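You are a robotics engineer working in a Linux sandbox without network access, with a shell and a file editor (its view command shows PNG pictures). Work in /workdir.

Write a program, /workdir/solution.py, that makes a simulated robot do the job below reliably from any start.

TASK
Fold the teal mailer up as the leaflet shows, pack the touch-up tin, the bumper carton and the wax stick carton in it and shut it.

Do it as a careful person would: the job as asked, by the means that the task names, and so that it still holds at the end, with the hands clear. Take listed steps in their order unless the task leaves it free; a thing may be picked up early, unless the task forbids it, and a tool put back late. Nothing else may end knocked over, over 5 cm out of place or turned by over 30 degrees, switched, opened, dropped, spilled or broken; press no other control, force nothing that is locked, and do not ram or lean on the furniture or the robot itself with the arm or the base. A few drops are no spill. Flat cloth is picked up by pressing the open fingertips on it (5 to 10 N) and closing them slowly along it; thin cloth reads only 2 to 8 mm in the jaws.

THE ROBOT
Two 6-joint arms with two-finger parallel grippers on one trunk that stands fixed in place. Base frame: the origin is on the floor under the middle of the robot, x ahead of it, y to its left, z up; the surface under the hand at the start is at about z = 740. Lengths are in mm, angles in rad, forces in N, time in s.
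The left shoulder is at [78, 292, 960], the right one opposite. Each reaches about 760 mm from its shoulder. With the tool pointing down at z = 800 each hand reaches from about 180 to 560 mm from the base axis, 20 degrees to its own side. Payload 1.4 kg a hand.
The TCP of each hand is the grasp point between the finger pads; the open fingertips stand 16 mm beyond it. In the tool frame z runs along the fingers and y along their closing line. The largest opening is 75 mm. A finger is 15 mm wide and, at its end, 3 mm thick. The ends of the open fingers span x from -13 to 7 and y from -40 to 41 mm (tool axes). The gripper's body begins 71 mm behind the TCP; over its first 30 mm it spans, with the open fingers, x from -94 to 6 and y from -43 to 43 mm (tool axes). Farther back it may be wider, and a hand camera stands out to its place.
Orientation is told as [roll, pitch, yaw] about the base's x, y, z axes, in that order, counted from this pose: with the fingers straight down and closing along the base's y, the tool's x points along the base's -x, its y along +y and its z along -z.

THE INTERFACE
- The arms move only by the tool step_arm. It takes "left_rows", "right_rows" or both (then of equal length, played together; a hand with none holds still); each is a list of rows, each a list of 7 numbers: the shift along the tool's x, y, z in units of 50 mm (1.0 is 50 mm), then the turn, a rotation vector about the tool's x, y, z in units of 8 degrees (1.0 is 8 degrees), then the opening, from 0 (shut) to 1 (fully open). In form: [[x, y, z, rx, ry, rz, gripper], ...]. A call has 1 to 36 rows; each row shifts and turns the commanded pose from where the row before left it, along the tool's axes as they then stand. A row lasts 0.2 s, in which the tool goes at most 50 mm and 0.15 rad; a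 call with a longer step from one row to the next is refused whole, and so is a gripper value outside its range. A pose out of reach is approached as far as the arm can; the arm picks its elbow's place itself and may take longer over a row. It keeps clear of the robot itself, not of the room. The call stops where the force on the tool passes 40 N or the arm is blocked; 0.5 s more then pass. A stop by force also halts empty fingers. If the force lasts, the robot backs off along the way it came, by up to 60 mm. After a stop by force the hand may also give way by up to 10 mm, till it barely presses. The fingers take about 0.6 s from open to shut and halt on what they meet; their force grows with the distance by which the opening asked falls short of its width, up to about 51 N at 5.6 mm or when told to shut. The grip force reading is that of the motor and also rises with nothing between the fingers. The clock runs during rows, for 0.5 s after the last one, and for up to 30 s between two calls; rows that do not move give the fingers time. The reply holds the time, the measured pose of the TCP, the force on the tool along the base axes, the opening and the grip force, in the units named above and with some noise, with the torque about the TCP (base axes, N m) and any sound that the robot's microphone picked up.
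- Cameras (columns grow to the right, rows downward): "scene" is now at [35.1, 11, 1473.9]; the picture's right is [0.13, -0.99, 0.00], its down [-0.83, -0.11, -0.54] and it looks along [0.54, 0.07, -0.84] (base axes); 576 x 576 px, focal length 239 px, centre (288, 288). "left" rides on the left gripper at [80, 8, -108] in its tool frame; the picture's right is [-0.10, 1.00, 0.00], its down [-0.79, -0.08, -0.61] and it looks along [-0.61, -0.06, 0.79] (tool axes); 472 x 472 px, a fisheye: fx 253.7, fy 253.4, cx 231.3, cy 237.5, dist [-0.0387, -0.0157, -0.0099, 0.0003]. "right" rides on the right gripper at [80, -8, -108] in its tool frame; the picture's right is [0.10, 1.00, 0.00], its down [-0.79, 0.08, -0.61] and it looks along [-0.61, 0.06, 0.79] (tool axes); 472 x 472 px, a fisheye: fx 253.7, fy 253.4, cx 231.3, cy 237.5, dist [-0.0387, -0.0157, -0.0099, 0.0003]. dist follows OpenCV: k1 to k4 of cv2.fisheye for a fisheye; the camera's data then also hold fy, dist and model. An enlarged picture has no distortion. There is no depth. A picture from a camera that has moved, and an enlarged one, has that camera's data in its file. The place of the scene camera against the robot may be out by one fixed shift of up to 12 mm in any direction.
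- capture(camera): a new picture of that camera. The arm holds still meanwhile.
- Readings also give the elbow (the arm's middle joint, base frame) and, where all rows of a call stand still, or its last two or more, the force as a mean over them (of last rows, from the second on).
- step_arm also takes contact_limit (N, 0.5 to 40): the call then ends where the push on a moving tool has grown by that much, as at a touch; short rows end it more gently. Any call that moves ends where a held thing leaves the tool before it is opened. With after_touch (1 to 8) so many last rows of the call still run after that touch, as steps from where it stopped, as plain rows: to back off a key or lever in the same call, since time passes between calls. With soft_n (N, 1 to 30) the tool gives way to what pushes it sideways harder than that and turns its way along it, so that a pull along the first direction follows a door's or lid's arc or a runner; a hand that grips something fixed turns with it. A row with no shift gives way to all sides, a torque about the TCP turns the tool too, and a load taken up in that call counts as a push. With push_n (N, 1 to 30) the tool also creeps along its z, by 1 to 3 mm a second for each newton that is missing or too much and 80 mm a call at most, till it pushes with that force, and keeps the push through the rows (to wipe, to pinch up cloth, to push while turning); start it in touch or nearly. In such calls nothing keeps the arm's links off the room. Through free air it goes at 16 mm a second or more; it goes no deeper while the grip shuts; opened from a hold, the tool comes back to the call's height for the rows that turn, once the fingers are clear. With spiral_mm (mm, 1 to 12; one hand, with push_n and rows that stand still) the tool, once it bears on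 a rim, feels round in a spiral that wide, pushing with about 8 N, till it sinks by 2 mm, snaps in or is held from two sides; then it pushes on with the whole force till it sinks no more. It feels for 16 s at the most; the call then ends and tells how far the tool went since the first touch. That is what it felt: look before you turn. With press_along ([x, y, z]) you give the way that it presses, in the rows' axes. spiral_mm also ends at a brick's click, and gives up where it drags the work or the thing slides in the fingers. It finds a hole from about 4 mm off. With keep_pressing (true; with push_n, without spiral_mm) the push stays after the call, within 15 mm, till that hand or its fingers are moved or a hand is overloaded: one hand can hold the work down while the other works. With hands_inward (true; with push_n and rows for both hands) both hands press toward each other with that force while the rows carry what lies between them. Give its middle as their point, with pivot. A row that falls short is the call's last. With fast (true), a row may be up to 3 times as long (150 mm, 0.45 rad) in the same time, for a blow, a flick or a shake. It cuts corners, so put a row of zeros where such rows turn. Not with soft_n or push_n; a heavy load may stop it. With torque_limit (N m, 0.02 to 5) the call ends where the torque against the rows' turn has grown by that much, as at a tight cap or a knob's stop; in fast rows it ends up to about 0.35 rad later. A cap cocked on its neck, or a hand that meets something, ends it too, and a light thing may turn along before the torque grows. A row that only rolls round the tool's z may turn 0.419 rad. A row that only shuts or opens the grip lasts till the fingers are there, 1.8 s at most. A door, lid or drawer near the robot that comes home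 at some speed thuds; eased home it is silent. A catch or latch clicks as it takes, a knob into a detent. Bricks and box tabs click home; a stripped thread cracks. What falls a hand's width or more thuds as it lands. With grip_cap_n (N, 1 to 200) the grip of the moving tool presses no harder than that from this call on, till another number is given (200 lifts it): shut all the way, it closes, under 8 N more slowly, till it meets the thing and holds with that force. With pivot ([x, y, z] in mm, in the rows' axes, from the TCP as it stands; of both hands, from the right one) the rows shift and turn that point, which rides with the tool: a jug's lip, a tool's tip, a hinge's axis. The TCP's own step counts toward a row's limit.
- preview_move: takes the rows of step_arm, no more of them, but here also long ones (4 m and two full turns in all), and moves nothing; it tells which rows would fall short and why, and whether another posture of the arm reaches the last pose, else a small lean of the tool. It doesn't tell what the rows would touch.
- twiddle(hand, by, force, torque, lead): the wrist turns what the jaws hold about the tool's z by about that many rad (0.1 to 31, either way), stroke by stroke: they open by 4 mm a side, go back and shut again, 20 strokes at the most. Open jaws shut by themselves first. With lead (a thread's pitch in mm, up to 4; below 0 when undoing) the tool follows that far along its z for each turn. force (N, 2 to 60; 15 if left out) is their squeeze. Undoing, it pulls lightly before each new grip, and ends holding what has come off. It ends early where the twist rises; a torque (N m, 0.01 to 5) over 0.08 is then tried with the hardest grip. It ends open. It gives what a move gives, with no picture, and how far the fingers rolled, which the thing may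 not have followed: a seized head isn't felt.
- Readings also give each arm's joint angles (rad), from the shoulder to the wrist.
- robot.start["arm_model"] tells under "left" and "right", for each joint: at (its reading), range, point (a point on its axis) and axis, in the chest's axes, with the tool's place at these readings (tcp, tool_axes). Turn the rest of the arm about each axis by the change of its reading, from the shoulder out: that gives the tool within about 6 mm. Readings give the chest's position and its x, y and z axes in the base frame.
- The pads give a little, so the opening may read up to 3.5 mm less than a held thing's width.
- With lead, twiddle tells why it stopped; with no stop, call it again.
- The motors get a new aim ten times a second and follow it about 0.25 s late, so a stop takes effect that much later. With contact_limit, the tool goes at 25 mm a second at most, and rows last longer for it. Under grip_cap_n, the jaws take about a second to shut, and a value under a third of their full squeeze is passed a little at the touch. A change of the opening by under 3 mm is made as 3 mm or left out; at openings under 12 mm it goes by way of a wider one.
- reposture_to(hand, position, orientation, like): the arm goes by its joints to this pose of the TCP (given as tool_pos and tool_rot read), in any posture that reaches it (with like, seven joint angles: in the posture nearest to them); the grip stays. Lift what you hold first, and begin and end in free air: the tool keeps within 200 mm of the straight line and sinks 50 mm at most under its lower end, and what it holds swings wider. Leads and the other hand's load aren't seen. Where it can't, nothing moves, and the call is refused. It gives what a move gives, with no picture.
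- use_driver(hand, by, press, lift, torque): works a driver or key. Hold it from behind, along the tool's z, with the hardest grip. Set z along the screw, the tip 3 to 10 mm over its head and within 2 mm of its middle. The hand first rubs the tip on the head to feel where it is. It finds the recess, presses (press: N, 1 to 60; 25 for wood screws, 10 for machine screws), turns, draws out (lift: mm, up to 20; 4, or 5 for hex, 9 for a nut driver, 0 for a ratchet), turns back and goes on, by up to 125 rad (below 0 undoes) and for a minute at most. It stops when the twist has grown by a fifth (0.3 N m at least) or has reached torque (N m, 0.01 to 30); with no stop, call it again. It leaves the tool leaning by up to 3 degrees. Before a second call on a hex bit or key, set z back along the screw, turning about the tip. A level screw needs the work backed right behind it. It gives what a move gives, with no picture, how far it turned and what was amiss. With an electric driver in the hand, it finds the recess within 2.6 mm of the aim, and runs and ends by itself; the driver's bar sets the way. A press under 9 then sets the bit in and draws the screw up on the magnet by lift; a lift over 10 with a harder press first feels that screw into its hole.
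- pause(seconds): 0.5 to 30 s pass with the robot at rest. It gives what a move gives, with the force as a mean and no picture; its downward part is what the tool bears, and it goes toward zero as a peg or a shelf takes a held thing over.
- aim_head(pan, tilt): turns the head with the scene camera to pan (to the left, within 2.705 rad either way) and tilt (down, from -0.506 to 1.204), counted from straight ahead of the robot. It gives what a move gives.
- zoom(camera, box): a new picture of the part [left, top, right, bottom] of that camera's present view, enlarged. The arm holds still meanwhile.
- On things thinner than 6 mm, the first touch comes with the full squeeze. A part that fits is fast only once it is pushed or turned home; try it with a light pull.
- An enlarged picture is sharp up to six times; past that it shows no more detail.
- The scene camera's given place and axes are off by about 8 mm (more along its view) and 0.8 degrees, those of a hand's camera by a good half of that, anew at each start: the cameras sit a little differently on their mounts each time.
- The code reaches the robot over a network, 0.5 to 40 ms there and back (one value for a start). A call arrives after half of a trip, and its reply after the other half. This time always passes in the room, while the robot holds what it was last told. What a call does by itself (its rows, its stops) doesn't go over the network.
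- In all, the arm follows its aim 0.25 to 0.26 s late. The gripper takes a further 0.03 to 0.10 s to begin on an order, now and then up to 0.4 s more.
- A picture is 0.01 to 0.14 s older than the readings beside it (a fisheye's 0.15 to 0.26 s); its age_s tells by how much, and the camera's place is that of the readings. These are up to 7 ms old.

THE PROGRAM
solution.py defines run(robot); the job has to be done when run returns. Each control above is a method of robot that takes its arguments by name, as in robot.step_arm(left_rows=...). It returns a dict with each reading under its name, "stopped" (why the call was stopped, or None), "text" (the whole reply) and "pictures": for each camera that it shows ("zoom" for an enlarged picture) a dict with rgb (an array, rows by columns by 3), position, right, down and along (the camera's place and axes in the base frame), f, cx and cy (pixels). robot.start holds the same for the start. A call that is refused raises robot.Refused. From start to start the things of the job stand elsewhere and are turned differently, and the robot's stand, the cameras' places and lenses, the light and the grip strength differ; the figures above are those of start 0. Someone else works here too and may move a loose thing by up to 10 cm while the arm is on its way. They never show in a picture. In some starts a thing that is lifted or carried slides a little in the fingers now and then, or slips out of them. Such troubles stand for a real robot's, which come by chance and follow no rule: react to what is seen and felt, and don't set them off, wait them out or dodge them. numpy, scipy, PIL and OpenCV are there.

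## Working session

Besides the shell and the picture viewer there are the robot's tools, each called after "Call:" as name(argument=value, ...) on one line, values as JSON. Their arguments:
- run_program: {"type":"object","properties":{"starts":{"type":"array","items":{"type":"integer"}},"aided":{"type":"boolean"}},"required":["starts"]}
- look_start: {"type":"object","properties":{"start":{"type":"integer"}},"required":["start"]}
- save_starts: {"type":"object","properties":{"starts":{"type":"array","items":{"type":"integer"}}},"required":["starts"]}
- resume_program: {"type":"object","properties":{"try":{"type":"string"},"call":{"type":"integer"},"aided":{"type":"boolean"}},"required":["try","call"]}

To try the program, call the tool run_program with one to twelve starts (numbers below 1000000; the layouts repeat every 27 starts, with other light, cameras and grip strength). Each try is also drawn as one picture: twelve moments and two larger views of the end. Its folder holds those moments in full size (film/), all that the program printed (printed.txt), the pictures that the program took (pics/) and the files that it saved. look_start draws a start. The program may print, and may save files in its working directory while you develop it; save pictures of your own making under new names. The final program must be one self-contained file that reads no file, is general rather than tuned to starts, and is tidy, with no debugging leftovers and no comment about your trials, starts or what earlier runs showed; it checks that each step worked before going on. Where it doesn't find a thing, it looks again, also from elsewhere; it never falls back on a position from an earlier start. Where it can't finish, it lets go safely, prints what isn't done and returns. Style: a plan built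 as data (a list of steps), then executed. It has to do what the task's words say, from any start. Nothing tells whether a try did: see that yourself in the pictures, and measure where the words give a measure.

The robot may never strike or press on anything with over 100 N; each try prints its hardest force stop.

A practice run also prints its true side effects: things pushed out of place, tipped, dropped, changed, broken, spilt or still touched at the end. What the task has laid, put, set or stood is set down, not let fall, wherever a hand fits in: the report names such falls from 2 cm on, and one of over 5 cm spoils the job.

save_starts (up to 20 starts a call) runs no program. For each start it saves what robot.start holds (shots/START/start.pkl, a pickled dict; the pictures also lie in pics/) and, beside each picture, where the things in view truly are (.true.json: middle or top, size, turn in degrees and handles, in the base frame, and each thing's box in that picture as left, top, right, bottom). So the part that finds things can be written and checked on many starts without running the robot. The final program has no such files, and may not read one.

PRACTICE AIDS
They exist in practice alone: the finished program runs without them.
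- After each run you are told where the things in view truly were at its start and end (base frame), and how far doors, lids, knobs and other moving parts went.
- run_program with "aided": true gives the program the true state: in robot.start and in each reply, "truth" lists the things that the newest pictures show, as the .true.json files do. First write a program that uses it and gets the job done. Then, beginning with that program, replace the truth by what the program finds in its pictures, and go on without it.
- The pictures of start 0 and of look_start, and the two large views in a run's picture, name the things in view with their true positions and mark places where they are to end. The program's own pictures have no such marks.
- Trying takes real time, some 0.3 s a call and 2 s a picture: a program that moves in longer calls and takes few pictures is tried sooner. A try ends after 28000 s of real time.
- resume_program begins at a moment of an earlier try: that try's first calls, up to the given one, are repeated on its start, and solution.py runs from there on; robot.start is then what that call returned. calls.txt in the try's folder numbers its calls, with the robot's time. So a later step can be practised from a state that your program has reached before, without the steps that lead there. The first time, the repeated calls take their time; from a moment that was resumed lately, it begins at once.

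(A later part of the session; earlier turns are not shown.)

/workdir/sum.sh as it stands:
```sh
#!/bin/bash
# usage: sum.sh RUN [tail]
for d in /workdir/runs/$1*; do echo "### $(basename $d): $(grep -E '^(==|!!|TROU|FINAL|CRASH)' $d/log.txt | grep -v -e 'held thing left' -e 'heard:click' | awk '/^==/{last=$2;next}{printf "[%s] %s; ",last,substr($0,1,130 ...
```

Call:
run_program(starts=[109,163,190,129,130,120], aided=true)

```text
start 109: the program ran to its end; ended at 189 s after 128 calls; force stops 0; side effects: none; picture: runs/141_start109/film.png
truly, at the start (base frame, mm): teal mailer middle [461.0, 11.0, 741.0], turned -57.0 degrees; touch-up tin middle [534.0, 298.0, 751.0], turned -71.0 degrees; teal mailer inside top [464.0, 14.0, 743.0], turned -57.0 degrees; bumper carton middle [467.0, -381.0, 750.0], turned 167.0 degrees; wax stick carton middle [714.0, -113.0, 749.0], turned 85.0 degrees; teal mailer left front ear middle [318.0, 67.0, 741.0], turned to -0.0 degrees (shut 90.0, open 0.0); teal mailer left wall top middle [365.0, 159.0, 741.0], turned to 0.0 degrees (shut 90.0, open 0.0); teal mailer left inner wall middle [345.0, 190.0, 741.0], turned to 0.0 degrees (shut 90.0, open 0.0); teal mailer left outer wall middle [386.0, 127.0, 741.0], turned to -0.0 degrees (shut 90.0, open 0.0); teal mailer right front ear middle [454.0, -142.0, 741.0], turned to -0.0 degrees (shut 90.0, open 0.0); teal mailer front wall middle [385.0, -38.0, 741.0], turned to 0.0 degrees (shut 90.0, open 0.0); teal mailer left back ear middle [468.0, 165.0, 741.0], turned to 0.0 degrees (shut 90.0, open 0.0); teal mailer right outer wall middle [536.0, -104.0, 741.0], turned to -0.0 degrees (shut 90.0, open 0.0); teal mailer right wall top middle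 [557.0, -136.0, 741.0], turned to 0.0 degrees (shut 90.0, open 0.0); teal mailer right inner wall middle [577.0, -167.0, 741.0], turned to 0.0 degrees (shut 90.0, open 0.0); teal mailer back wall middle [537.0, 61.0, 741.0], turned to -0.0 degrees (shut 90.0, open 0.0)
truly, at the end (base frame, mm): teal mailer middle [317.0, 1.0, 742.0], turned -88.0 degrees; touch-up tin middle [565.0, 315.0, 751.0], turned -69.0 degrees; teal mailer inside top [321.0, 1.0, 743.0], turned -88.0 degrees; bumper carton middle [486.0, -414.0, 750.0], turned 165.0 degrees; wax stick carton middle [372.0, -453.0, 749.0], turned -28.0 degrees; teal mailer left inner wall middle [309.0, 214.0, 742.0], turned to -0.0 degrees (shut 90.0, open 0.0); teal mailer left wall top middle [310.0, 176.0, 742.0], turned to 0.5 degrees (shut 90.0, open 0.0); teal mailer right inner wall middle [324.0, -212.0, 742.0], turned to -0.0 degrees (shut 90.0, open 0.0); teal mailer right wall top middle [323.0, -175.0, 742.0], turned to 0.5 degrees (shut 90.0, open 0.0); teal mailer right front ear middle [232.0, -128.0, 742.0], turned to 0.0 degrees (shut 90.0, open 0.0); teal mailer left outer wall middle [312.0, 138.0, 741.0], turned to -0.0 degrees (shut 90.0, open 0.0); teal mailer left front ear middle [222.0, 122.0, 742.0], turned to 0.0 degrees (shut 90.0, open 0.0); teal mailer right outer wall middle [322.0, -137.0, 741.0], turned to -0.0 degrees (shut 90.0, open 0.0); teal mailer left back ear middle [402.0, 129.0, 742.0], turned to 0.0 degrees (shut 90.0, open 0.0); teal mailer right back ear middle [411.0, -121.0, 742.0], turned to 0.1 degrees (shut 90.0, open 0.0); teal mailer front wall middle [226.0, -3.0, 742.0], turned to 0.1 degrees (shut 90.0, open 0.0)
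truly, parts that move: teal mailer left front ear turns from 90 (shut) to 0 (open) degrees: -0 at the start, -0 to -0 on the way, 0 at the end; teal mailer left wall top turns from 90 (shut) to 0 (open) degrees: 0 at the start, 0 to 0.5 on the way, 0.5 at the end; teal mailer left inner wall turns from 90 (shut) to 0 (open) degrees: 0 at the start, 0 to 0 on the way, -0 at the end; teal mailer left outer wall turns from 90 (shut) to 0 (open) degrees: -0 at the start, -0 to -0 on the way, -0 at the end; teal mailer right front ear turns from 90 (shut) to 0 (open) degrees: -0 at the start, -0 to -0 on the way, 0 at the end; teal mailer front wall turns from 90 (shut) to 0 (open) degrees: 0 at the start, 0 to 0.1 on the way, 0.1 at the end; teal mailer left back ear turns from 90 (shut) to 0 (open) degrees: 0 at the start, 0 to 0 on the way, 0 at the end; teal mailer right outer wall turns from 90 (shut) to 0 (open) degrees: -0 at the start, -0 to -0 on the way, -0 at the end

start 163: the program ran to its end; ended at 129 s after 90 calls; force stops 0; side effects: kit wax is still touched; picture: runs/141_start163/film.png
truly, at the start (base frame, mm): teal mailer middle [461.0, 11.0, 741.0], turned -57.0 degrees; touch-up tin middle [534.0, 298.0, 751.0], turned -71.0 degrees; teal mailer inside top [464.0, 14.0, 743.0], turned -57.0 degrees; bumper carton middle [467.0, -381.0, 750.0], turned 167.0 degrees; wax stick carton middle [714.0, -113.0, 749.0], turned 85.0 degrees; teal mailer left front ear middle [318.0, 67.0, 741.0], turned to -0.0 degrees (shut 90.0, open 0.0); teal mailer left outer wall middle [386.0, 127.0, 741.0], turned to -0.0 degrees (shut 90.0, open 0.0); teal mailer left wall top middle [365.0, 159.0, 741.0], turned to 0.0 degrees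 (shut 90.0, open 0.0); teal mailer left inner wall middle [345.0, 190.0, 741.0], turned to 0.0 degrees (shut 90.0, open 0.0); teal mailer right front ear middle [454.0, -142.0, 741.0], turned to -0.0 degrees (shut 90.0, open 0.0); teal mailer front wall middle [385.0, -38.0, 741.0], turned to 0.0 degrees (shut 90.0, open 0.0); teal mailer left back ear middle [468.0, 165.0, 741.0], turned to 0.0 degrees (shut 90.0, open 0.0); teal mailer right outer wall middle [536.0, -104.0, 741.0], turned to -0.0 degrees (shut 90.0, open 0.0); teal mailer right wall top middle [557.0, -136.0, 741.0], turned to 0.0 degrees (shut 90.0, open 0.0); teal mailer back wall middle [537.0, 61.0, 741.0], turned to -0.0 degrees (shut 90.0, open 0.0); teal mailer right inner wall middle [577.0, -167.0, 741.0], turned to 0.0 degrees (shut 90.0, open 0.0)
truly, at the end (base frame, mm): teal mailer middle [322.0, -2.0, 742.0], turned -87.0 degrees; touch-up tin middle [566.0, 317.0, 751.0], turned -69.0 degrees; teal mailer inside top [326.0, -1.0, 743.0], turned -87.0 degrees; bumper carton middle [490.0, -418.0, 750.0], turned 166.0 degrees; wax stick carton middle [715.0, -112.0, 749.0], turned 84.0 degrees; teal mailer tuck flap middle [588.0, 12.0, 742.0], turned to -0.0 degrees (shut 90.0, open 0.0); teal mailer right lid wing middle [508.0, -110.0, 742.0], turned to 0.0 degrees (shut 90.0, open 0.0); teal mailer lid middle [502.0, 7.0, 742.0], turned to 0.0 degrees (shut 90.0, open 0.0); leaflet middle [915.0, 31.0, 873.0], turned -89.0 degrees; teal mailer right back ear middle [418.0, -122.0, 742.0], turned to 0.1 degrees (shut 90.0, open 0.0); teal mailer left lid wing middle [496.0, 125.0, 742.0], turned to 0.0 degrees (shut 90.0, open 0.0); teal mailer back wall middle [413.0, 3.0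, 741.0], turned to -0.0 degrees (shut 90.0, open 0.0); teal mailer left inner wall middle [311.0, 211.0, 742.0], turned to -0.0 degrees (shut 90.0, open 0.0); teal mailer left wall top middle [313.0, 174.0, 742.0], turned to 0.4 degrees (shut 90.0, open 0.0); teal mailer left front ear middle [226.0, 119.0, 742.0], turned to 0.0 degrees (shut 90.0, open 0.0); teal mailer left outer wall middle [315.0, 136.0, 741.0], turned to -0.0 degrees (shut 90.0, open 0.0)
truly, parts that move: teal mailer left front ear turns from 90 (shut) to 0 (open) degrees: -0 at the start, -0 to -0 on the way, 0 at the end; teal mailer left outer wall turns from 90 (shut) to 0 (open) degrees: -0 at the start, -0 to -0 on the way, -0 at the end; teal mailer left wall top turns from 90 (shut) to 0 (open) degrees: 0 at the start, 0 to 0.4 on the way, 0.4 at the end; teal mailer left inner wall turns from 90 (shut) to 0 (open) degrees: 0 at the start, 0 to 0 on the way, -0 at the end; teal mailer right front ear turns from 90 (shut) to 0 (open) degrees: -0 at the start, -0 to 0.1 on the way, 0.1 at the end; teal mailer front wall turns from 90 (shut) to 0 (open) degrees: 0 at the start, 0 to 0 on the way, -0 at the end; teal mailer left back ear turns from 90 (shut) to 0 (open) degrees: 0 at the start, 0 to 0 on the way, 0 at the end; teal mailer right outer wall turns from 90 (shut) to 0 (open) degrees: -0 at the start, -0 to -0 on the way, -0 at the end

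start 190: the program ran to its end; ended at 177 s after 122 calls; force stops 0; side effects: none; picture: runs/141_start190/film.png
truly, at the start (base frame, mm): teal mailer middle [461.0, 11.0, 741.0], turned -57.0 degrees; touch-up tin middle [534.0, 298.0, 751.0], turned -71.0 degrees; teal mailer inside top [464.0, 14.0, 743.0], turned -57.0 degrees; bumper carton middle [467.0, -381.0, 750.0], turned 167.0 degrees; wax stick carton middle [714.0, -113.0, 749.0], turned 85.0 degrees; teal mailer front wall middle [385.0, -38.0, 741.0], turned to 0.0 degrees (shut 90.0, open 0.0); teal mailer right front ear middle [454.0, -142.0, 741.0], turned to -0.0 degrees (shut 90.0, open 0.0); teal mailer left front ear middle [318.0, 67.0, 741.0], turned to -0.0 degrees (shut 90.0, open 0.0); teal mailer left wall top middle [365.0, 159.0, 741.0], turned to 0.0 degrees (shut 90.0, open 0.0); teal mailer left outer wall middle [386.0, 127.0, 741.0], turned to -0.0 degrees (shut 90.0, open 0.0); teal mailer left inner wall middle [345.0, 190.0, 741.0], turned to 0.0 degrees (shut 90.0, open 0.0); teal mailer right outer wall middle [536.0, -104.0, 741.0], turned to -0.0 degrees (shut 90.0, open 0.0); teal mailer right wall top middle [557.0, -136.0, 741.0], turned to 0.0 degrees (shut 90.0, open 0.0); teal mailer right inner wall middle [577.0, -167.0, 741.0], turned to 0.0 degrees (shut 90.0, open 0.0); teal mailer left back ear middle [468.0, 165.0, 741.0], turned to 0.0 degrees (shut 90.0, open 0.0); teal mailer back wall middle [537.0, 61.0, 741.0], turned to -0.0 degrees (shut 90.0, open 0.0)
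truly, at the end (base frame, mm): teal mailer middle [319.0, 1.0, 741.0], turned -88.0 degrees; touch-up tin middle [563.0, 319.0, 751.0], turned -69.0 degrees; teal mailer inside top [323.0, 1.0, 743.0], turned -88.0 degrees; bumper carton middle [489.0, -415.0, 750.0], turned 166.0 degrees; wax stick carton middle [370.0, -453.0, 749.0], turned -27.0 degrees; teal mailer left inner wall middle [311.0, 214.0, 742.0], turned to -0.0 degrees (shut 90.0, open 0.0); teal mailer left wall top middle [313.0, 177.0, 742.0], turned to 0.5 degrees (shut 90.0, open 0.0); teal mailer right inner wall middle [327.0, -212.0, 742.0], turned to -0.0 degrees (shut 90.0, open 0.0); teal mailer right wall top middle [326.0, -175.0, 742.0], turned to 0.6 degrees (shut 90.0, open 0.0); teal mailer right front ear middle [234.0, -127.0, 742.0], turned to 0.0 degrees (shut 90.0, open 0.0); teal mailer left front ear middle [225.0, 123.0, 742.0], turned to 0.0 degrees (shut 90.0, open 0.0); teal mailer left outer wall middle [314.0, 139.0, 742.0], turned to 0.0 degrees (shut 90.0, open 0.0); teal mailer right outer wall middle [324.0, -137.0, 741.0], turned to -0.0 degrees (shut 90.0, open 0.0); teal mailer left back ear middle [404.0, 129.0, 742.0], turned to 0.0 degrees (shut 90.0, open 0.0); teal mailer right back ear middle [413.0, -121.0, 742.0], turned to 0.0 degrees (shut 90.0, open 0.0); teal mailer front wall middle [228.0, -2.0, 742.0], turned to 0.0 degrees (shut 90.0, open 0.0)
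truly, parts that move: teal mailer front wall turns from 90 (shut) to 0 (open) degrees: 0 at the start, 0 to 0 on the way, 0 at the end; teal mailer right front ear turns from 90 (shut) to 0 (open) degrees: -0 at the start, -0 to -0 on the way, 0 at the end; teal mailer left front ear turns from 90 (shut) to 0 (open) degrees: -0 at the start, -0 to -0 on the way, 0 at the end; teal mailer left wall top turns from 90 (shut) to 0 (open) degrees: 0 at the start, 0 to 0.5 on the way, 0.5 at the end; teal mailer left outer wall turns from 90 (shut) to 0 (open) degrees: -0 at the start, -0 to -0 on the way, 0 at the end; teal mailer left inner wall turns from 90 (shut) to 0 (open) degrees: 0 at the start, 0 to 0 on the way, -0 at the end; teal mailer right outer wall turns from 90 (shut) to 0 (open) degrees: -0 at the start, -0 to -0 on the way, -0 at the end; teal mailer right wall top turns from 90 (shut) to 0 (open) degrees: 0 at the start, 0 to 0.6 on the way, 0.6 at the end

start 129: the program ran to its end; ended at 109 s after 77 calls; force stops 0; side effects: none; picture: runs/141_start129/film.png
truly, at the start (base frame, mm): teal mailer middle [431.0, 47.0, 741.0], turned -67.0 degrees; touch-up tin middle [493.0, 323.0, 751.0], turned 144.0 degrees; teal mailer inside top [435.0, 49.0, 743.0], turned -67.0 degrees; bumper carton middle [600.0, -279.0, 750.0], turned 153.0 degrees; wax stick carton middle [647.0, -384.0, 749.0], turned -83.0 degrees; teal mailer left front ear middle [300.0, 128.0, 741.0], turned to -0.0 degrees (shut 90.0, open 0.0); teal mailer front wall middle [347.0, 12.0, 741.0], turned to 0.0 degrees (shut 90.0, open 0.0); teal mailer left outer wall middle [377.0, 175.0, 741.0], turned to -0.0 degrees (shut 90.0, open 0.0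); teal mailer left wall top middle [363.0, 210.0, 741.0], turned to 0.0 degrees (shut 90.0, open 0.0); teal mailer left inner wall middle [348.0, 244.0, 741.0], turned to 0.0 degrees (shut 90.0, open 0.0); teal mailer left back ear middle [465.0, 197.0, 741.0], turned to 0.0 degrees (shut 90.0, open 0.0); teal mailer back wall middle [515.0, 83.0, 741.0], turned to -0.0 degrees (shut 90.0, open 0.0); teal mailer right front ear middle [397.0, -103.0, 741.0], turned to -0.0 degrees (shut 90.0, open 0.0); teal mailer right outer wall middle [484.0, -80.0, 741.0], turned to -0.0 degrees (shut 90.0, open 0.0); teal mailer left lid wing middle [552.0, 226.0, 741.0], turned to 0.0 degrees (shut 90.0, open 0.0); teal mailer right back ear middle [562.0, -33.0, 741.0], turned to 0.0 degrees (shut 90.0, open 0.0)
truly, at the end (base frame, mm): teal mailer middle [306.0, -2.0, 742.0], turned -89.0 degrees; touch-up tin middle [547.0, 331.0, 751.0], turned 146.0 degrees; teal mailer inside top [310.0, -2.0, 743.0], turned -89.0 degrees; bumper carton middle [600.0, -279.0, 750.0], turned 153.0 degrees; wax stick carton middle [477.0, -416.0, 749.0], turned -91.0 degrees; teal mailer left inner wall middle [302.0, 211.0, 742.0], turned to -0.0 degrees (shut 90.0, open 0.0); teal mailer left wall top middle [303.0, 173.0, 742.0], turned to 0.3 degrees (shut 90.0, open 0.0); teal mailer right inner wall middle [309.0, -215.0, 742.0], turned to -0.0 degrees (shut 90.0, open 0.0); teal mailer right wall top middle [309.0, -178.0, 742.0], turned to 0.6 degrees (shut 90.0, open 0.0); teal mailer left outer wall middle [304.0, 136.0, 742.0], turned to 0.0 degrees (shut 90.0, open 0.0); teal mailer right front ear middle [218.0, -129.0, 742.0], turned to 0.0 degrees (shut 90.0, open 0.0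); teal mailer right outer wall middle [308.0, -140.0, 741.0], turned to -0.0 degrees (shut 90.0, open 0.0); teal mailer left front ear middle [214.0, 121.0, 742.0], turned to 0.0 degrees (shut 90.0, open 0.0); teal mailer left back ear middle [393.0, 124.0, 741.0], turned to -0.0 degrees (shut 90.0, open 0.0); teal mailer right back ear middle [398.0, -126.0, 742.0], turned to 0.0 degrees (shut 90.0, open 0.0); teal mailer front wall middle [215.0, -4.0, 742.0], turned to 0.0 degrees (shut 90.0, open 0.0)
truly, parts that move: teal mailer left front ear turns from 90 (shut) to 0 (open) degrees: -0 at the start, -0 to -0 on the way, 0 at the end; teal mailer front wall turns from 90 (shut) to 0 (open) degrees: 0 at the start, 0 to 0 on the way, 0 at the end; teal mailer left outer wall turns from 90 (shut) to 0 (open) degrees: -0 at the start, -0 to -0 on the way, 0 at the end; teal mailer left wall top turns from 90 (shut) to 0 (open) degrees: 0 at the start, 0 to 0.3 on the way, 0.3 at the end; teal mailer left inner wall turns from 90 (shut) to 0 (open) degrees: 0 at the start, 0 to 0 on the way, -0 at the end; teal mailer left back ear turns from 90 (shut) to 0 (open) degrees: 0 at the start, 0 to 0 on the way, -0 at the end; teal mailer back wall turns from 90 (shut) to 0 (open) degrees: -0 at the start, -0 to -0 on the way, 0 at the end; teal mailer right front ear turns from 90 (shut) to 0 (open) degrees: -0 at the start, -0 to -0 on the way, 0 at the end

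start 130: the program ran to its end; ended at 114 s after 80 calls; force stops 0; side effects: none; picture: runs/141_start130/film.png
truly, at the start (base frame, mm): teal mailer middle [393.0, -101.0, 741.0], turned -78.0 degrees; touch-up tin middle [611.0, 172.0, 751.0], turned -11.0 degrees; teal mailer inside top [396.0, -100.0, 743.0], turned -78.0 degrees; bumper carton middle [514.0, -396.0, 750.0], turned -78.0 degrees; wax stick carton middle [601.0, -294.0, 749.0], turned 129.0 degrees; teal mailer left front ear middle [279.0, 3.0, 741.0], turned to -0.0 degrees (shut 90.0, open 0.0); teal mailer left wall top middle [356.0, 71.0, 741.0], turned to 0.0 degrees (shut 90.0, open 0.0); teal mailer left outer wall middle [364.0, 34.0, 741.0], turned to -0.0 degrees (shut 90.0, open 0.0); teal mailer left inner wall middle [349.0, 108.0, 741.0], turned to 0.0 degrees (shut 90.0, open 0.0); teal mailer front wall middle [304.0, -119.0, 741.0], turned to 0.0 degrees (shut 90.0, open 0.0); teal mailer left back ear middle [455.0, 40.0, 741.0], turned to 0.0 degrees (shut 90.0, open 0.0); teal mailer back wall middle [482.0, -82.0, 741.0], turned to -0.0 degrees (shut 90.0, open 0.0); teal mailer left lid wing middle [545.0, 51.0, 741.0], turned to 0.0 degrees (shut 90.0, open 0.0); teal mailer right front ear middle [331.0, -242.0, 741.0], turned to -0.0 degrees (shut 90.0, open 0.0); teal mailer right inner wall middle [436.0, -309.0, 741.0], turned to 0.0 degrees (shut 90.0, open 0.0); teal mailer right outer wall middle [421.0, -236.0, 741.0], turned to -0.0 degrees (shut 90.0, open 0.0)
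truly, at the end (base frame, mm): teal mailer middle [311.0, -6.0, 742.0], turned -89.0 degrees; touch-up tin middle [589.0, 273.0, 751.0], turned 0.0 degrees; teal mailer inside top [315.0, -6.0, 743.0], turned -89.0 degrees; bumper carton middle [514.0, -396.0, 750.0], turned -78.0 degrees; wax stick carton middle [590.0, -294.0, 749.0], turned -179.0 degrees; teal mailer left inner wall middle [306.0, 207.0, 742.0], turned to 0.1 degrees (shut 90.0, open 0.0); teal mailer right inner wall middle [315.0, -219.0, 742.0], turned to 0.0 degrees (shut 90.0, open 0.0); teal mailer left wall top middle [307.0, 170.0, 742.0], turned to 0.5 degrees (shut 90.0, open 0.0); teal mailer right wall top middle [314.0, -182.0, 742.0], turned to 0.3 degrees (shut 90.0, open 0.0); teal mailer right outer wall middle [313.0, -144.0, 741.0], turned to -0.0 degrees (shut 90.0, open 0.0); teal mailer right front ear middle [224.0, -133.0, 742.0], turned to 0.0 degrees (shut 90.0, open 0.0); teal mailer left outer wall middle [308.0, 132.0, 742.0], turned to 0.0 degrees (shut 90.0, open 0.0); teal mailer left front ear middle [219.0, 117.0, 742.0], turned to 0.2 degrees (shut 90.0, open 0.0); teal mailer left back ear middle [398.0, 121.0, 742.0], turned to 0.2 degrees (shut 90.0, open 0.0); teal mailer right back ear middle [403.0, -129.0, 742.0], turned to 0.1 degrees (shut 90.0, open 0.0); teal mailer front wall middle [220.0, -8.0, 742.0], turned to 0.1 degrees (shut 90.0, open 0.0)
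truly, parts that move: teal mailer left front ear turns from 90 (shut) to 0 (open) degrees: -0 at the start, -0 to 0.2 on the way, 0.2 at the end; teal mailer left wall top turns from 90 (shut) to 0 (open) degrees: 0 at the start, -0.2 to 0.5 on the way, 0.5 at the end; teal mailer left outer wall turns from 90 (shut) to 0 (open) degrees: -0 at the start, -0 to -0 on the way, 0 at the end; teal mailer left inner wall turns from 90 (shut) to 0 (open) degrees: 0 at the start, 0 to 0.2 on the way, 0.1 at the end; teal mailer front wall turns from 90 (shut) to 0 (open) degrees: 0 at the start, 0 to 0.1 on the way, 0.1 at the end; teal mailer left back ear turns from 90 (shut) to 0 (open) degrees: 0 at the start, 0 to 0.2 on the way, 0.2 at the end; teal mailer back wall turns from 90 (shut) to 0 (open) degrees: -0 at the start, -0 to -0 on the way, -0 at the end; teal mailer left lid wing turns from 90 (shut) to 0 (open) degrees: 0 at the start, 0 to 0.2 on the way, 0.2 at the end

start 120: the program ran to its end; ended at 163 s after 106 calls; force stops 0; side effects: none; picture: runs/141_start120/film.png
truly, at the start (base frame, mm): teal mailer middle [433.0, 77.0, 741.0], turned -55.0 degrees; touch-up tin middle [694.0, 330.0, 751.0], turned -61.0 degrees; teal mailer inside top [436.0, 79.0, 743.0], turned -55.0 degrees; bumper carton middle [468.0, -335.0, 750.0], turned 161.0 degrees; wax stick carton middle [651.0, -54.0, 749.0], turned -43.0 degrees; teal mailer left outer wall middle [353.0, 189.0, 741.0], turned to -0.0 degrees (shut 90.0, open 0.0); teal mailer left wall top middle [331.0, 220.0, 741.0], turned to 0.0 degrees (shut 90.0, open 0.0); teal mailer left front ear middle [288.0, 127.0, 741.0], turned to -0.0 degrees (shut 90.0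, open 0.0); teal mailer left inner wall middle [310.0, 251.0, 741.0], turned to 0.0 degrees (shut 90.0, open 0.0); teal mailer left back ear middle [434.0, 230.0, 741.0], turned to 0.0 degrees (shut 90.0, open 0.0); teal mailer front wall middle [359.0, 24.0, 741.0], turned to 0.0 degrees (shut 90.0, open 0.0); teal mailer right front ear middle [432.0, -77.0, 741.0], turned to -0.0 degrees (shut 90.0, open 0.0); teal mailer back wall middle [507.0, 129.0, 741.0], turned to -0.0 degrees (shut 90.0, open 0.0); teal mailer left lid wing middle [512.0, 277.0, 741.0], turned to 0.0 degrees (shut 90.0, open 0.0); teal mailer lid middle [580.0, 181.0, 741.0], turned to -0.0 degrees (shut 90.0, open 0.0); teal mailer right outer wall middle [513.0, -36.0, 741.0], turned to -0.0 degrees (shut 90.0, open 0.0)
truly, at the end (base frame, mm): teal mailer middle [313.0, 1.0, 742.0], turned -88.0 degrees; touch-up tin middle [563.0, 334.0, 751.0], turned -61.0 degrees; teal mailer inside top [317.0, 2.0, 743.0], turned -88.0 degrees; bumper carton middle [567.0, -314.0, 750.0], turned 178.0 degrees; wax stick carton middle [500.0, -429.0, 749.0], turned -85.0 degrees; teal mailer left inner wall middle [307.0, 214.0, 742.0], turned to 0.0 degrees (shut 90.0, open 0.0); teal mailer left wall top middle [308.0, 177.0, 742.0], turned to 0.1 degrees (shut 90.0, open 0.0); teal mailer right inner wall middle [320.0, -212.0, 742.0], turned to -0.0 degrees (shut 90.0, open 0.0); teal mailer right wall top middle [319.0, -174.0, 742.0], turned to 0.6 degrees (shut 90.0, open 0.0); teal mailer left outer wall middle [309.0, 139.0, 742.0], turned to 0.0 degrees (shut 90.0, open 0.0); teal mailer right front ear middle [228.0, -126.0, 742.0], turned to 0.0 degrees (shut 90.0, open 0.0); teal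 mailer left front ear middle [220.0, 124.0, 742.0], turned to 0.0 degrees (shut 90.0, open 0.0); teal mailer right outer wall middle [318.0, -137.0, 741.0], turned to -0.0 degrees (shut 90.0, open 0.0); teal mailer left back ear middle [399.0, 129.0, 741.0], turned to -0.0 degrees (shut 90.0, open 0.0); teal mailer right back ear middle [407.0, -121.0, 742.0], turned to 0.0 degrees (shut 90.0, open 0.0); teal mailer front wall middle [223.0, -1.0, 742.0], turned to 0.1 degrees (shut 90.0, open 0.0)
truly, parts that move: teal mailer left outer wall turns from 90 (shut) to 0 (open) degrees: -0 at the start, -0 to -0 on the way, 0 at the end; teal mailer left wall top turns from 90 (shut) to 0 (open) degrees: 0 at the start, 0 to 0.1 on the way, 0.1 at the end; teal mailer left front ear turns from 90 (shut) to 0 (open) degrees: -0 at the start, -0 to -0 on the way, 0 at the end; teal mailer left inner wall turns from 90 (shut) to 0 (open) degrees: 0 at the start, 0 to 0 on the way, 0 at the end; teal mailer left back ear turns from 90 (shut) to 0 (open) degrees: 0 at the start, 0 to 0 on the way, -0 at the end; teal mailer front wall turns from 90 (shut) to 0 (open) degrees: 0 at the start, 0 to 0.1 on the way, 0.1 at the end; teal mailer right front ear turns from 90 (shut) to 0 (open) degrees: -0 at the start, -0 to -0 on the way, 0 at the end; teal mailer back wall turns from 90 (shut) to 0 (open) degrees: -0 at the start, -0 to -0 on the way, -0 at the end
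```

```bash
cd /workdir && ./sum.sh 141; for d in runs/141_*; do echo $d; grep -E 'rub:(9|11)|pick:12|set_down:6' $d/log.txt  ; tail -3 $d/log.txt | grep find; done | cut -c1-110
```

```text
### 141_start109: last: 1
### 141_start120: last: 1
### 141_start129: last: 1
### 141_start130: last: 1
### 141_start163: [1] !! 90 stopped in row 1 (right hand): the arm was blocked; [1] TROUBLE 1 a hand was held up; last: 1
### 141_start190: last: 1
runs/141_start109
[57] pick:12 bum[466,-384,750]166 | r [391,473,6] e[1,1,1] g44
[61] set_down:6 bum[486,-414,750]165 | r [422,492,5] e[1,-2,1] g65
[74] pick:12 tou[534,299,751]-71 | l [300,542,7] e[-1,0,2] g52
[78] set_down:6  | l [319,573,6] e[-1,-1,2] g74
[91] rub:9 wax[716,-112,749]84 | r [104,723,21] e[-4,2,2] g0
[94] rub:11 wax[356,-413,749]27 | r [425,375,52] e[5,5,8] g0
[112] pick:12 wax[355,-412,750]28 | r [418,358,5] e[0,1,0] g27
[116] set_down:6 wax[372,-453,749]-28 | r [462,373,3] e[0,0,-1] g48
[128] find bum (array([ 484.6, -419.4]), -14) [486, -414, 750]165
[128] find wax (array([ 370.8, -458. ]), -25) [372, -453, 749]-28
runs/141_start120
[17] rub:9 wax[652,-54,749]-43 | r [57,667,21] e[1,-1,2] g0
[20] rub:11 bum[463,-337,750]157 m[419,73]-62 wax[500,-429,749]-85 | r [440,513,49] e[0,3,5] g0
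[73] pick:12 bum[463,-338,750]157 | r [347,469,4] e[-2,0,-1] g44
[77] set_down:6  | r [318,575,4] e[-2,1,0] g65
[90] pick:12 tou[694,327,751]-61 | l [333,704,6] e[1,2,1] g52
[94] set_down:6  | l [339,574,5] e[-1,0,1] g74
[106] find bum (array([ 571.8, -316.1]), 180) [567, -314, 750]178
[106] find tin (array([561.4, 333.7]), -6) [563, 334, 751]-61
runs/141_start129
[41] pick:12  | l [332,500,5] e[-1,0,0] g52
[45] set_down:6  | l [342,555,5] e[2,1,1] g74
[58] rub:9 wax[648,-384,749]-83 | r [382,661,18] e[-4,-1,-1] g0
[60] rub:11 wax[477,-416,749]-91 | r [422,494,49] e[2,4,5] g0
[77] find tin (array([551.4, 333.7]), -2) [547, 331, 751]146
[77] find wax (array([ 486.3, -416.5]), 88) [477, -416, 749]-91
runs/141_start130
[47] pick:12 tou[612,174,751]-11 | l [182,618,4] e[3,0,-1] g52
[51] set_down:6  | l [283,593,4] e[3,-1,0] g74
[64] pick:12 wax[601,-294,750]129 | r [303,602,2] e[-2,0,-3] g28
[68] set_down:6 wax[590,-294,749]-179 | r [300,595,3] e[0,1,-1] g48
[80] find bum (array([ 514.7, -396.8]), 101) [514, -396, 750]-78
[80] find tin (array([588.9, 275.2]), 2) [589, 273, 751]0
runs/141_start163
[55] pick:12 bum[466,-381,750]167 | r [386,469,3] e[1,-3,-2] g44
[59] set_down:6  | r [423,493,2] e[2,-1,-2] g64
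[72] pick:12 tou[534,299,751]-71 | l [302,540,4] e[-2,0,-1] g52
[76] set_down:6  | l [323,572,3] e[3,-2,-1] g74
[89] rub:9 wax[715,-113,749]84 | r [105,720,19] e[-3,0,0] g0
runs/141_start190
[51] pick:12 bum[467,-379,750]167 | r [385,472,5] e[0,0,0] g44
[55] set_down:6 bum[489,-415,750]166 | r [421,494,6] e[0,0,2] g65
[68] pick:12 tou[534,300,751]-71 | l [302,544,4] e[0,0,-1] g52
[72] set_down:6 tou[563,319,751]-69 | l [324,573,5] e[4,-1,1] g74
[85] rub:9 wax[715,-112,749]84 | r [114,724,18] e[-1,1,-1] g0
[88] rub:11 wax[359,-409,749]48 | r [419,378,50] e[-1,8,6] g0
[106] pick:12 wax[358,-408,750]48 | r [411,360,5] e[0,-1,0] g27
[110] set_down:6 wax[370,-453,749]-27 | r [459,372,3] e[-3,-1,-1] g48
[122] find tin (array([566.7, 312.3]), -9) [563, 319, 751]-69
[122] find bum (array([ 488.8, -421.2]), 166) [489, -415, 750]166
```

```bash
cd /workdir && cat go.sh && wc -l src/*.py && grep -n "^def \|^class " src/6_things.py
```

```text
#!/bin/bash
# usage: go.sh FROMSTEP|- UPTO [run-prefix] [shake list] : builds solution.py to go on after step number FROMSTEP, prints try and call; go.sh final
cd /workdir; f=""; cat src/*.py > solution.py; [ "$1" = final ] && exit
if [ "$1" != "-" ]; then f=$(ls /workdir/runs/$3*/$1.ck | tail -1); d=$(dirname $f); echo $(basename $d) $(grep "SAVED $1 " $d/log.txt | tail -1); fi
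cat dev.py >> solution.py; echo "FROM='$f'; UPTO=$2; SHAKE=[$4]" >> solution.py
   133 src/1_geometry.py
   116 src/2_mailer.py
   348 src/3_vision.py
   420 src/4_robot.py
   576 src/5_folding.py
   454 src/6_things.py
   175 src/7_plan.py
  2222 total
3:def survey(bot, attempt):
11:def loose_creases(bot):
17:def locate_mailer(bot, disturbed):
43:def locate(bot, disturbed=False):
69:def lies_flat(bot):
73:def route(bot, goal):
83:def drag_spots(bot, poses):
100:def drag(bot, poses, spots):
136:def slide_to(bot, goal):
151:def carry_back(bot):
181:def intrusion(point, zones):
187:def hand_for(bot, name):
191:def bearing(hand, point):
195:def facing(point, azimuth):
200:def item_way(height, lean, gap=None, back=0, camera=270, **more):
205:def box_site(bot):
209:def fits(bot, hand, frame, lean, height=5, camera=270, box=None):
220:def grasp_for(bot, name, leans=(30, 15, 0, 42, -15), box=None):
229:def glance(bot, hand, name, frame, way):
239:def check_grip(bot):
246:def pick(bot, grasp):
265:def set_down(bot, frame):
276:def free_spot(bot, hand, name, zones, lean, towed=False):
296:def rub(bot, hand, top, start, end, ways):
310:def tow(bot, hand, name, zones):
336:def put_aside(bot, name, zones):
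350:def misplaced(bot, zones, fetch=False):
357:def clear(bot, zones, fetch=False):
371:def square_up(bot):
379:def make_space(bot):
389:def look_into_box(bot):
398:def put_in(bot, name):
431:def pack(bot, name):
```

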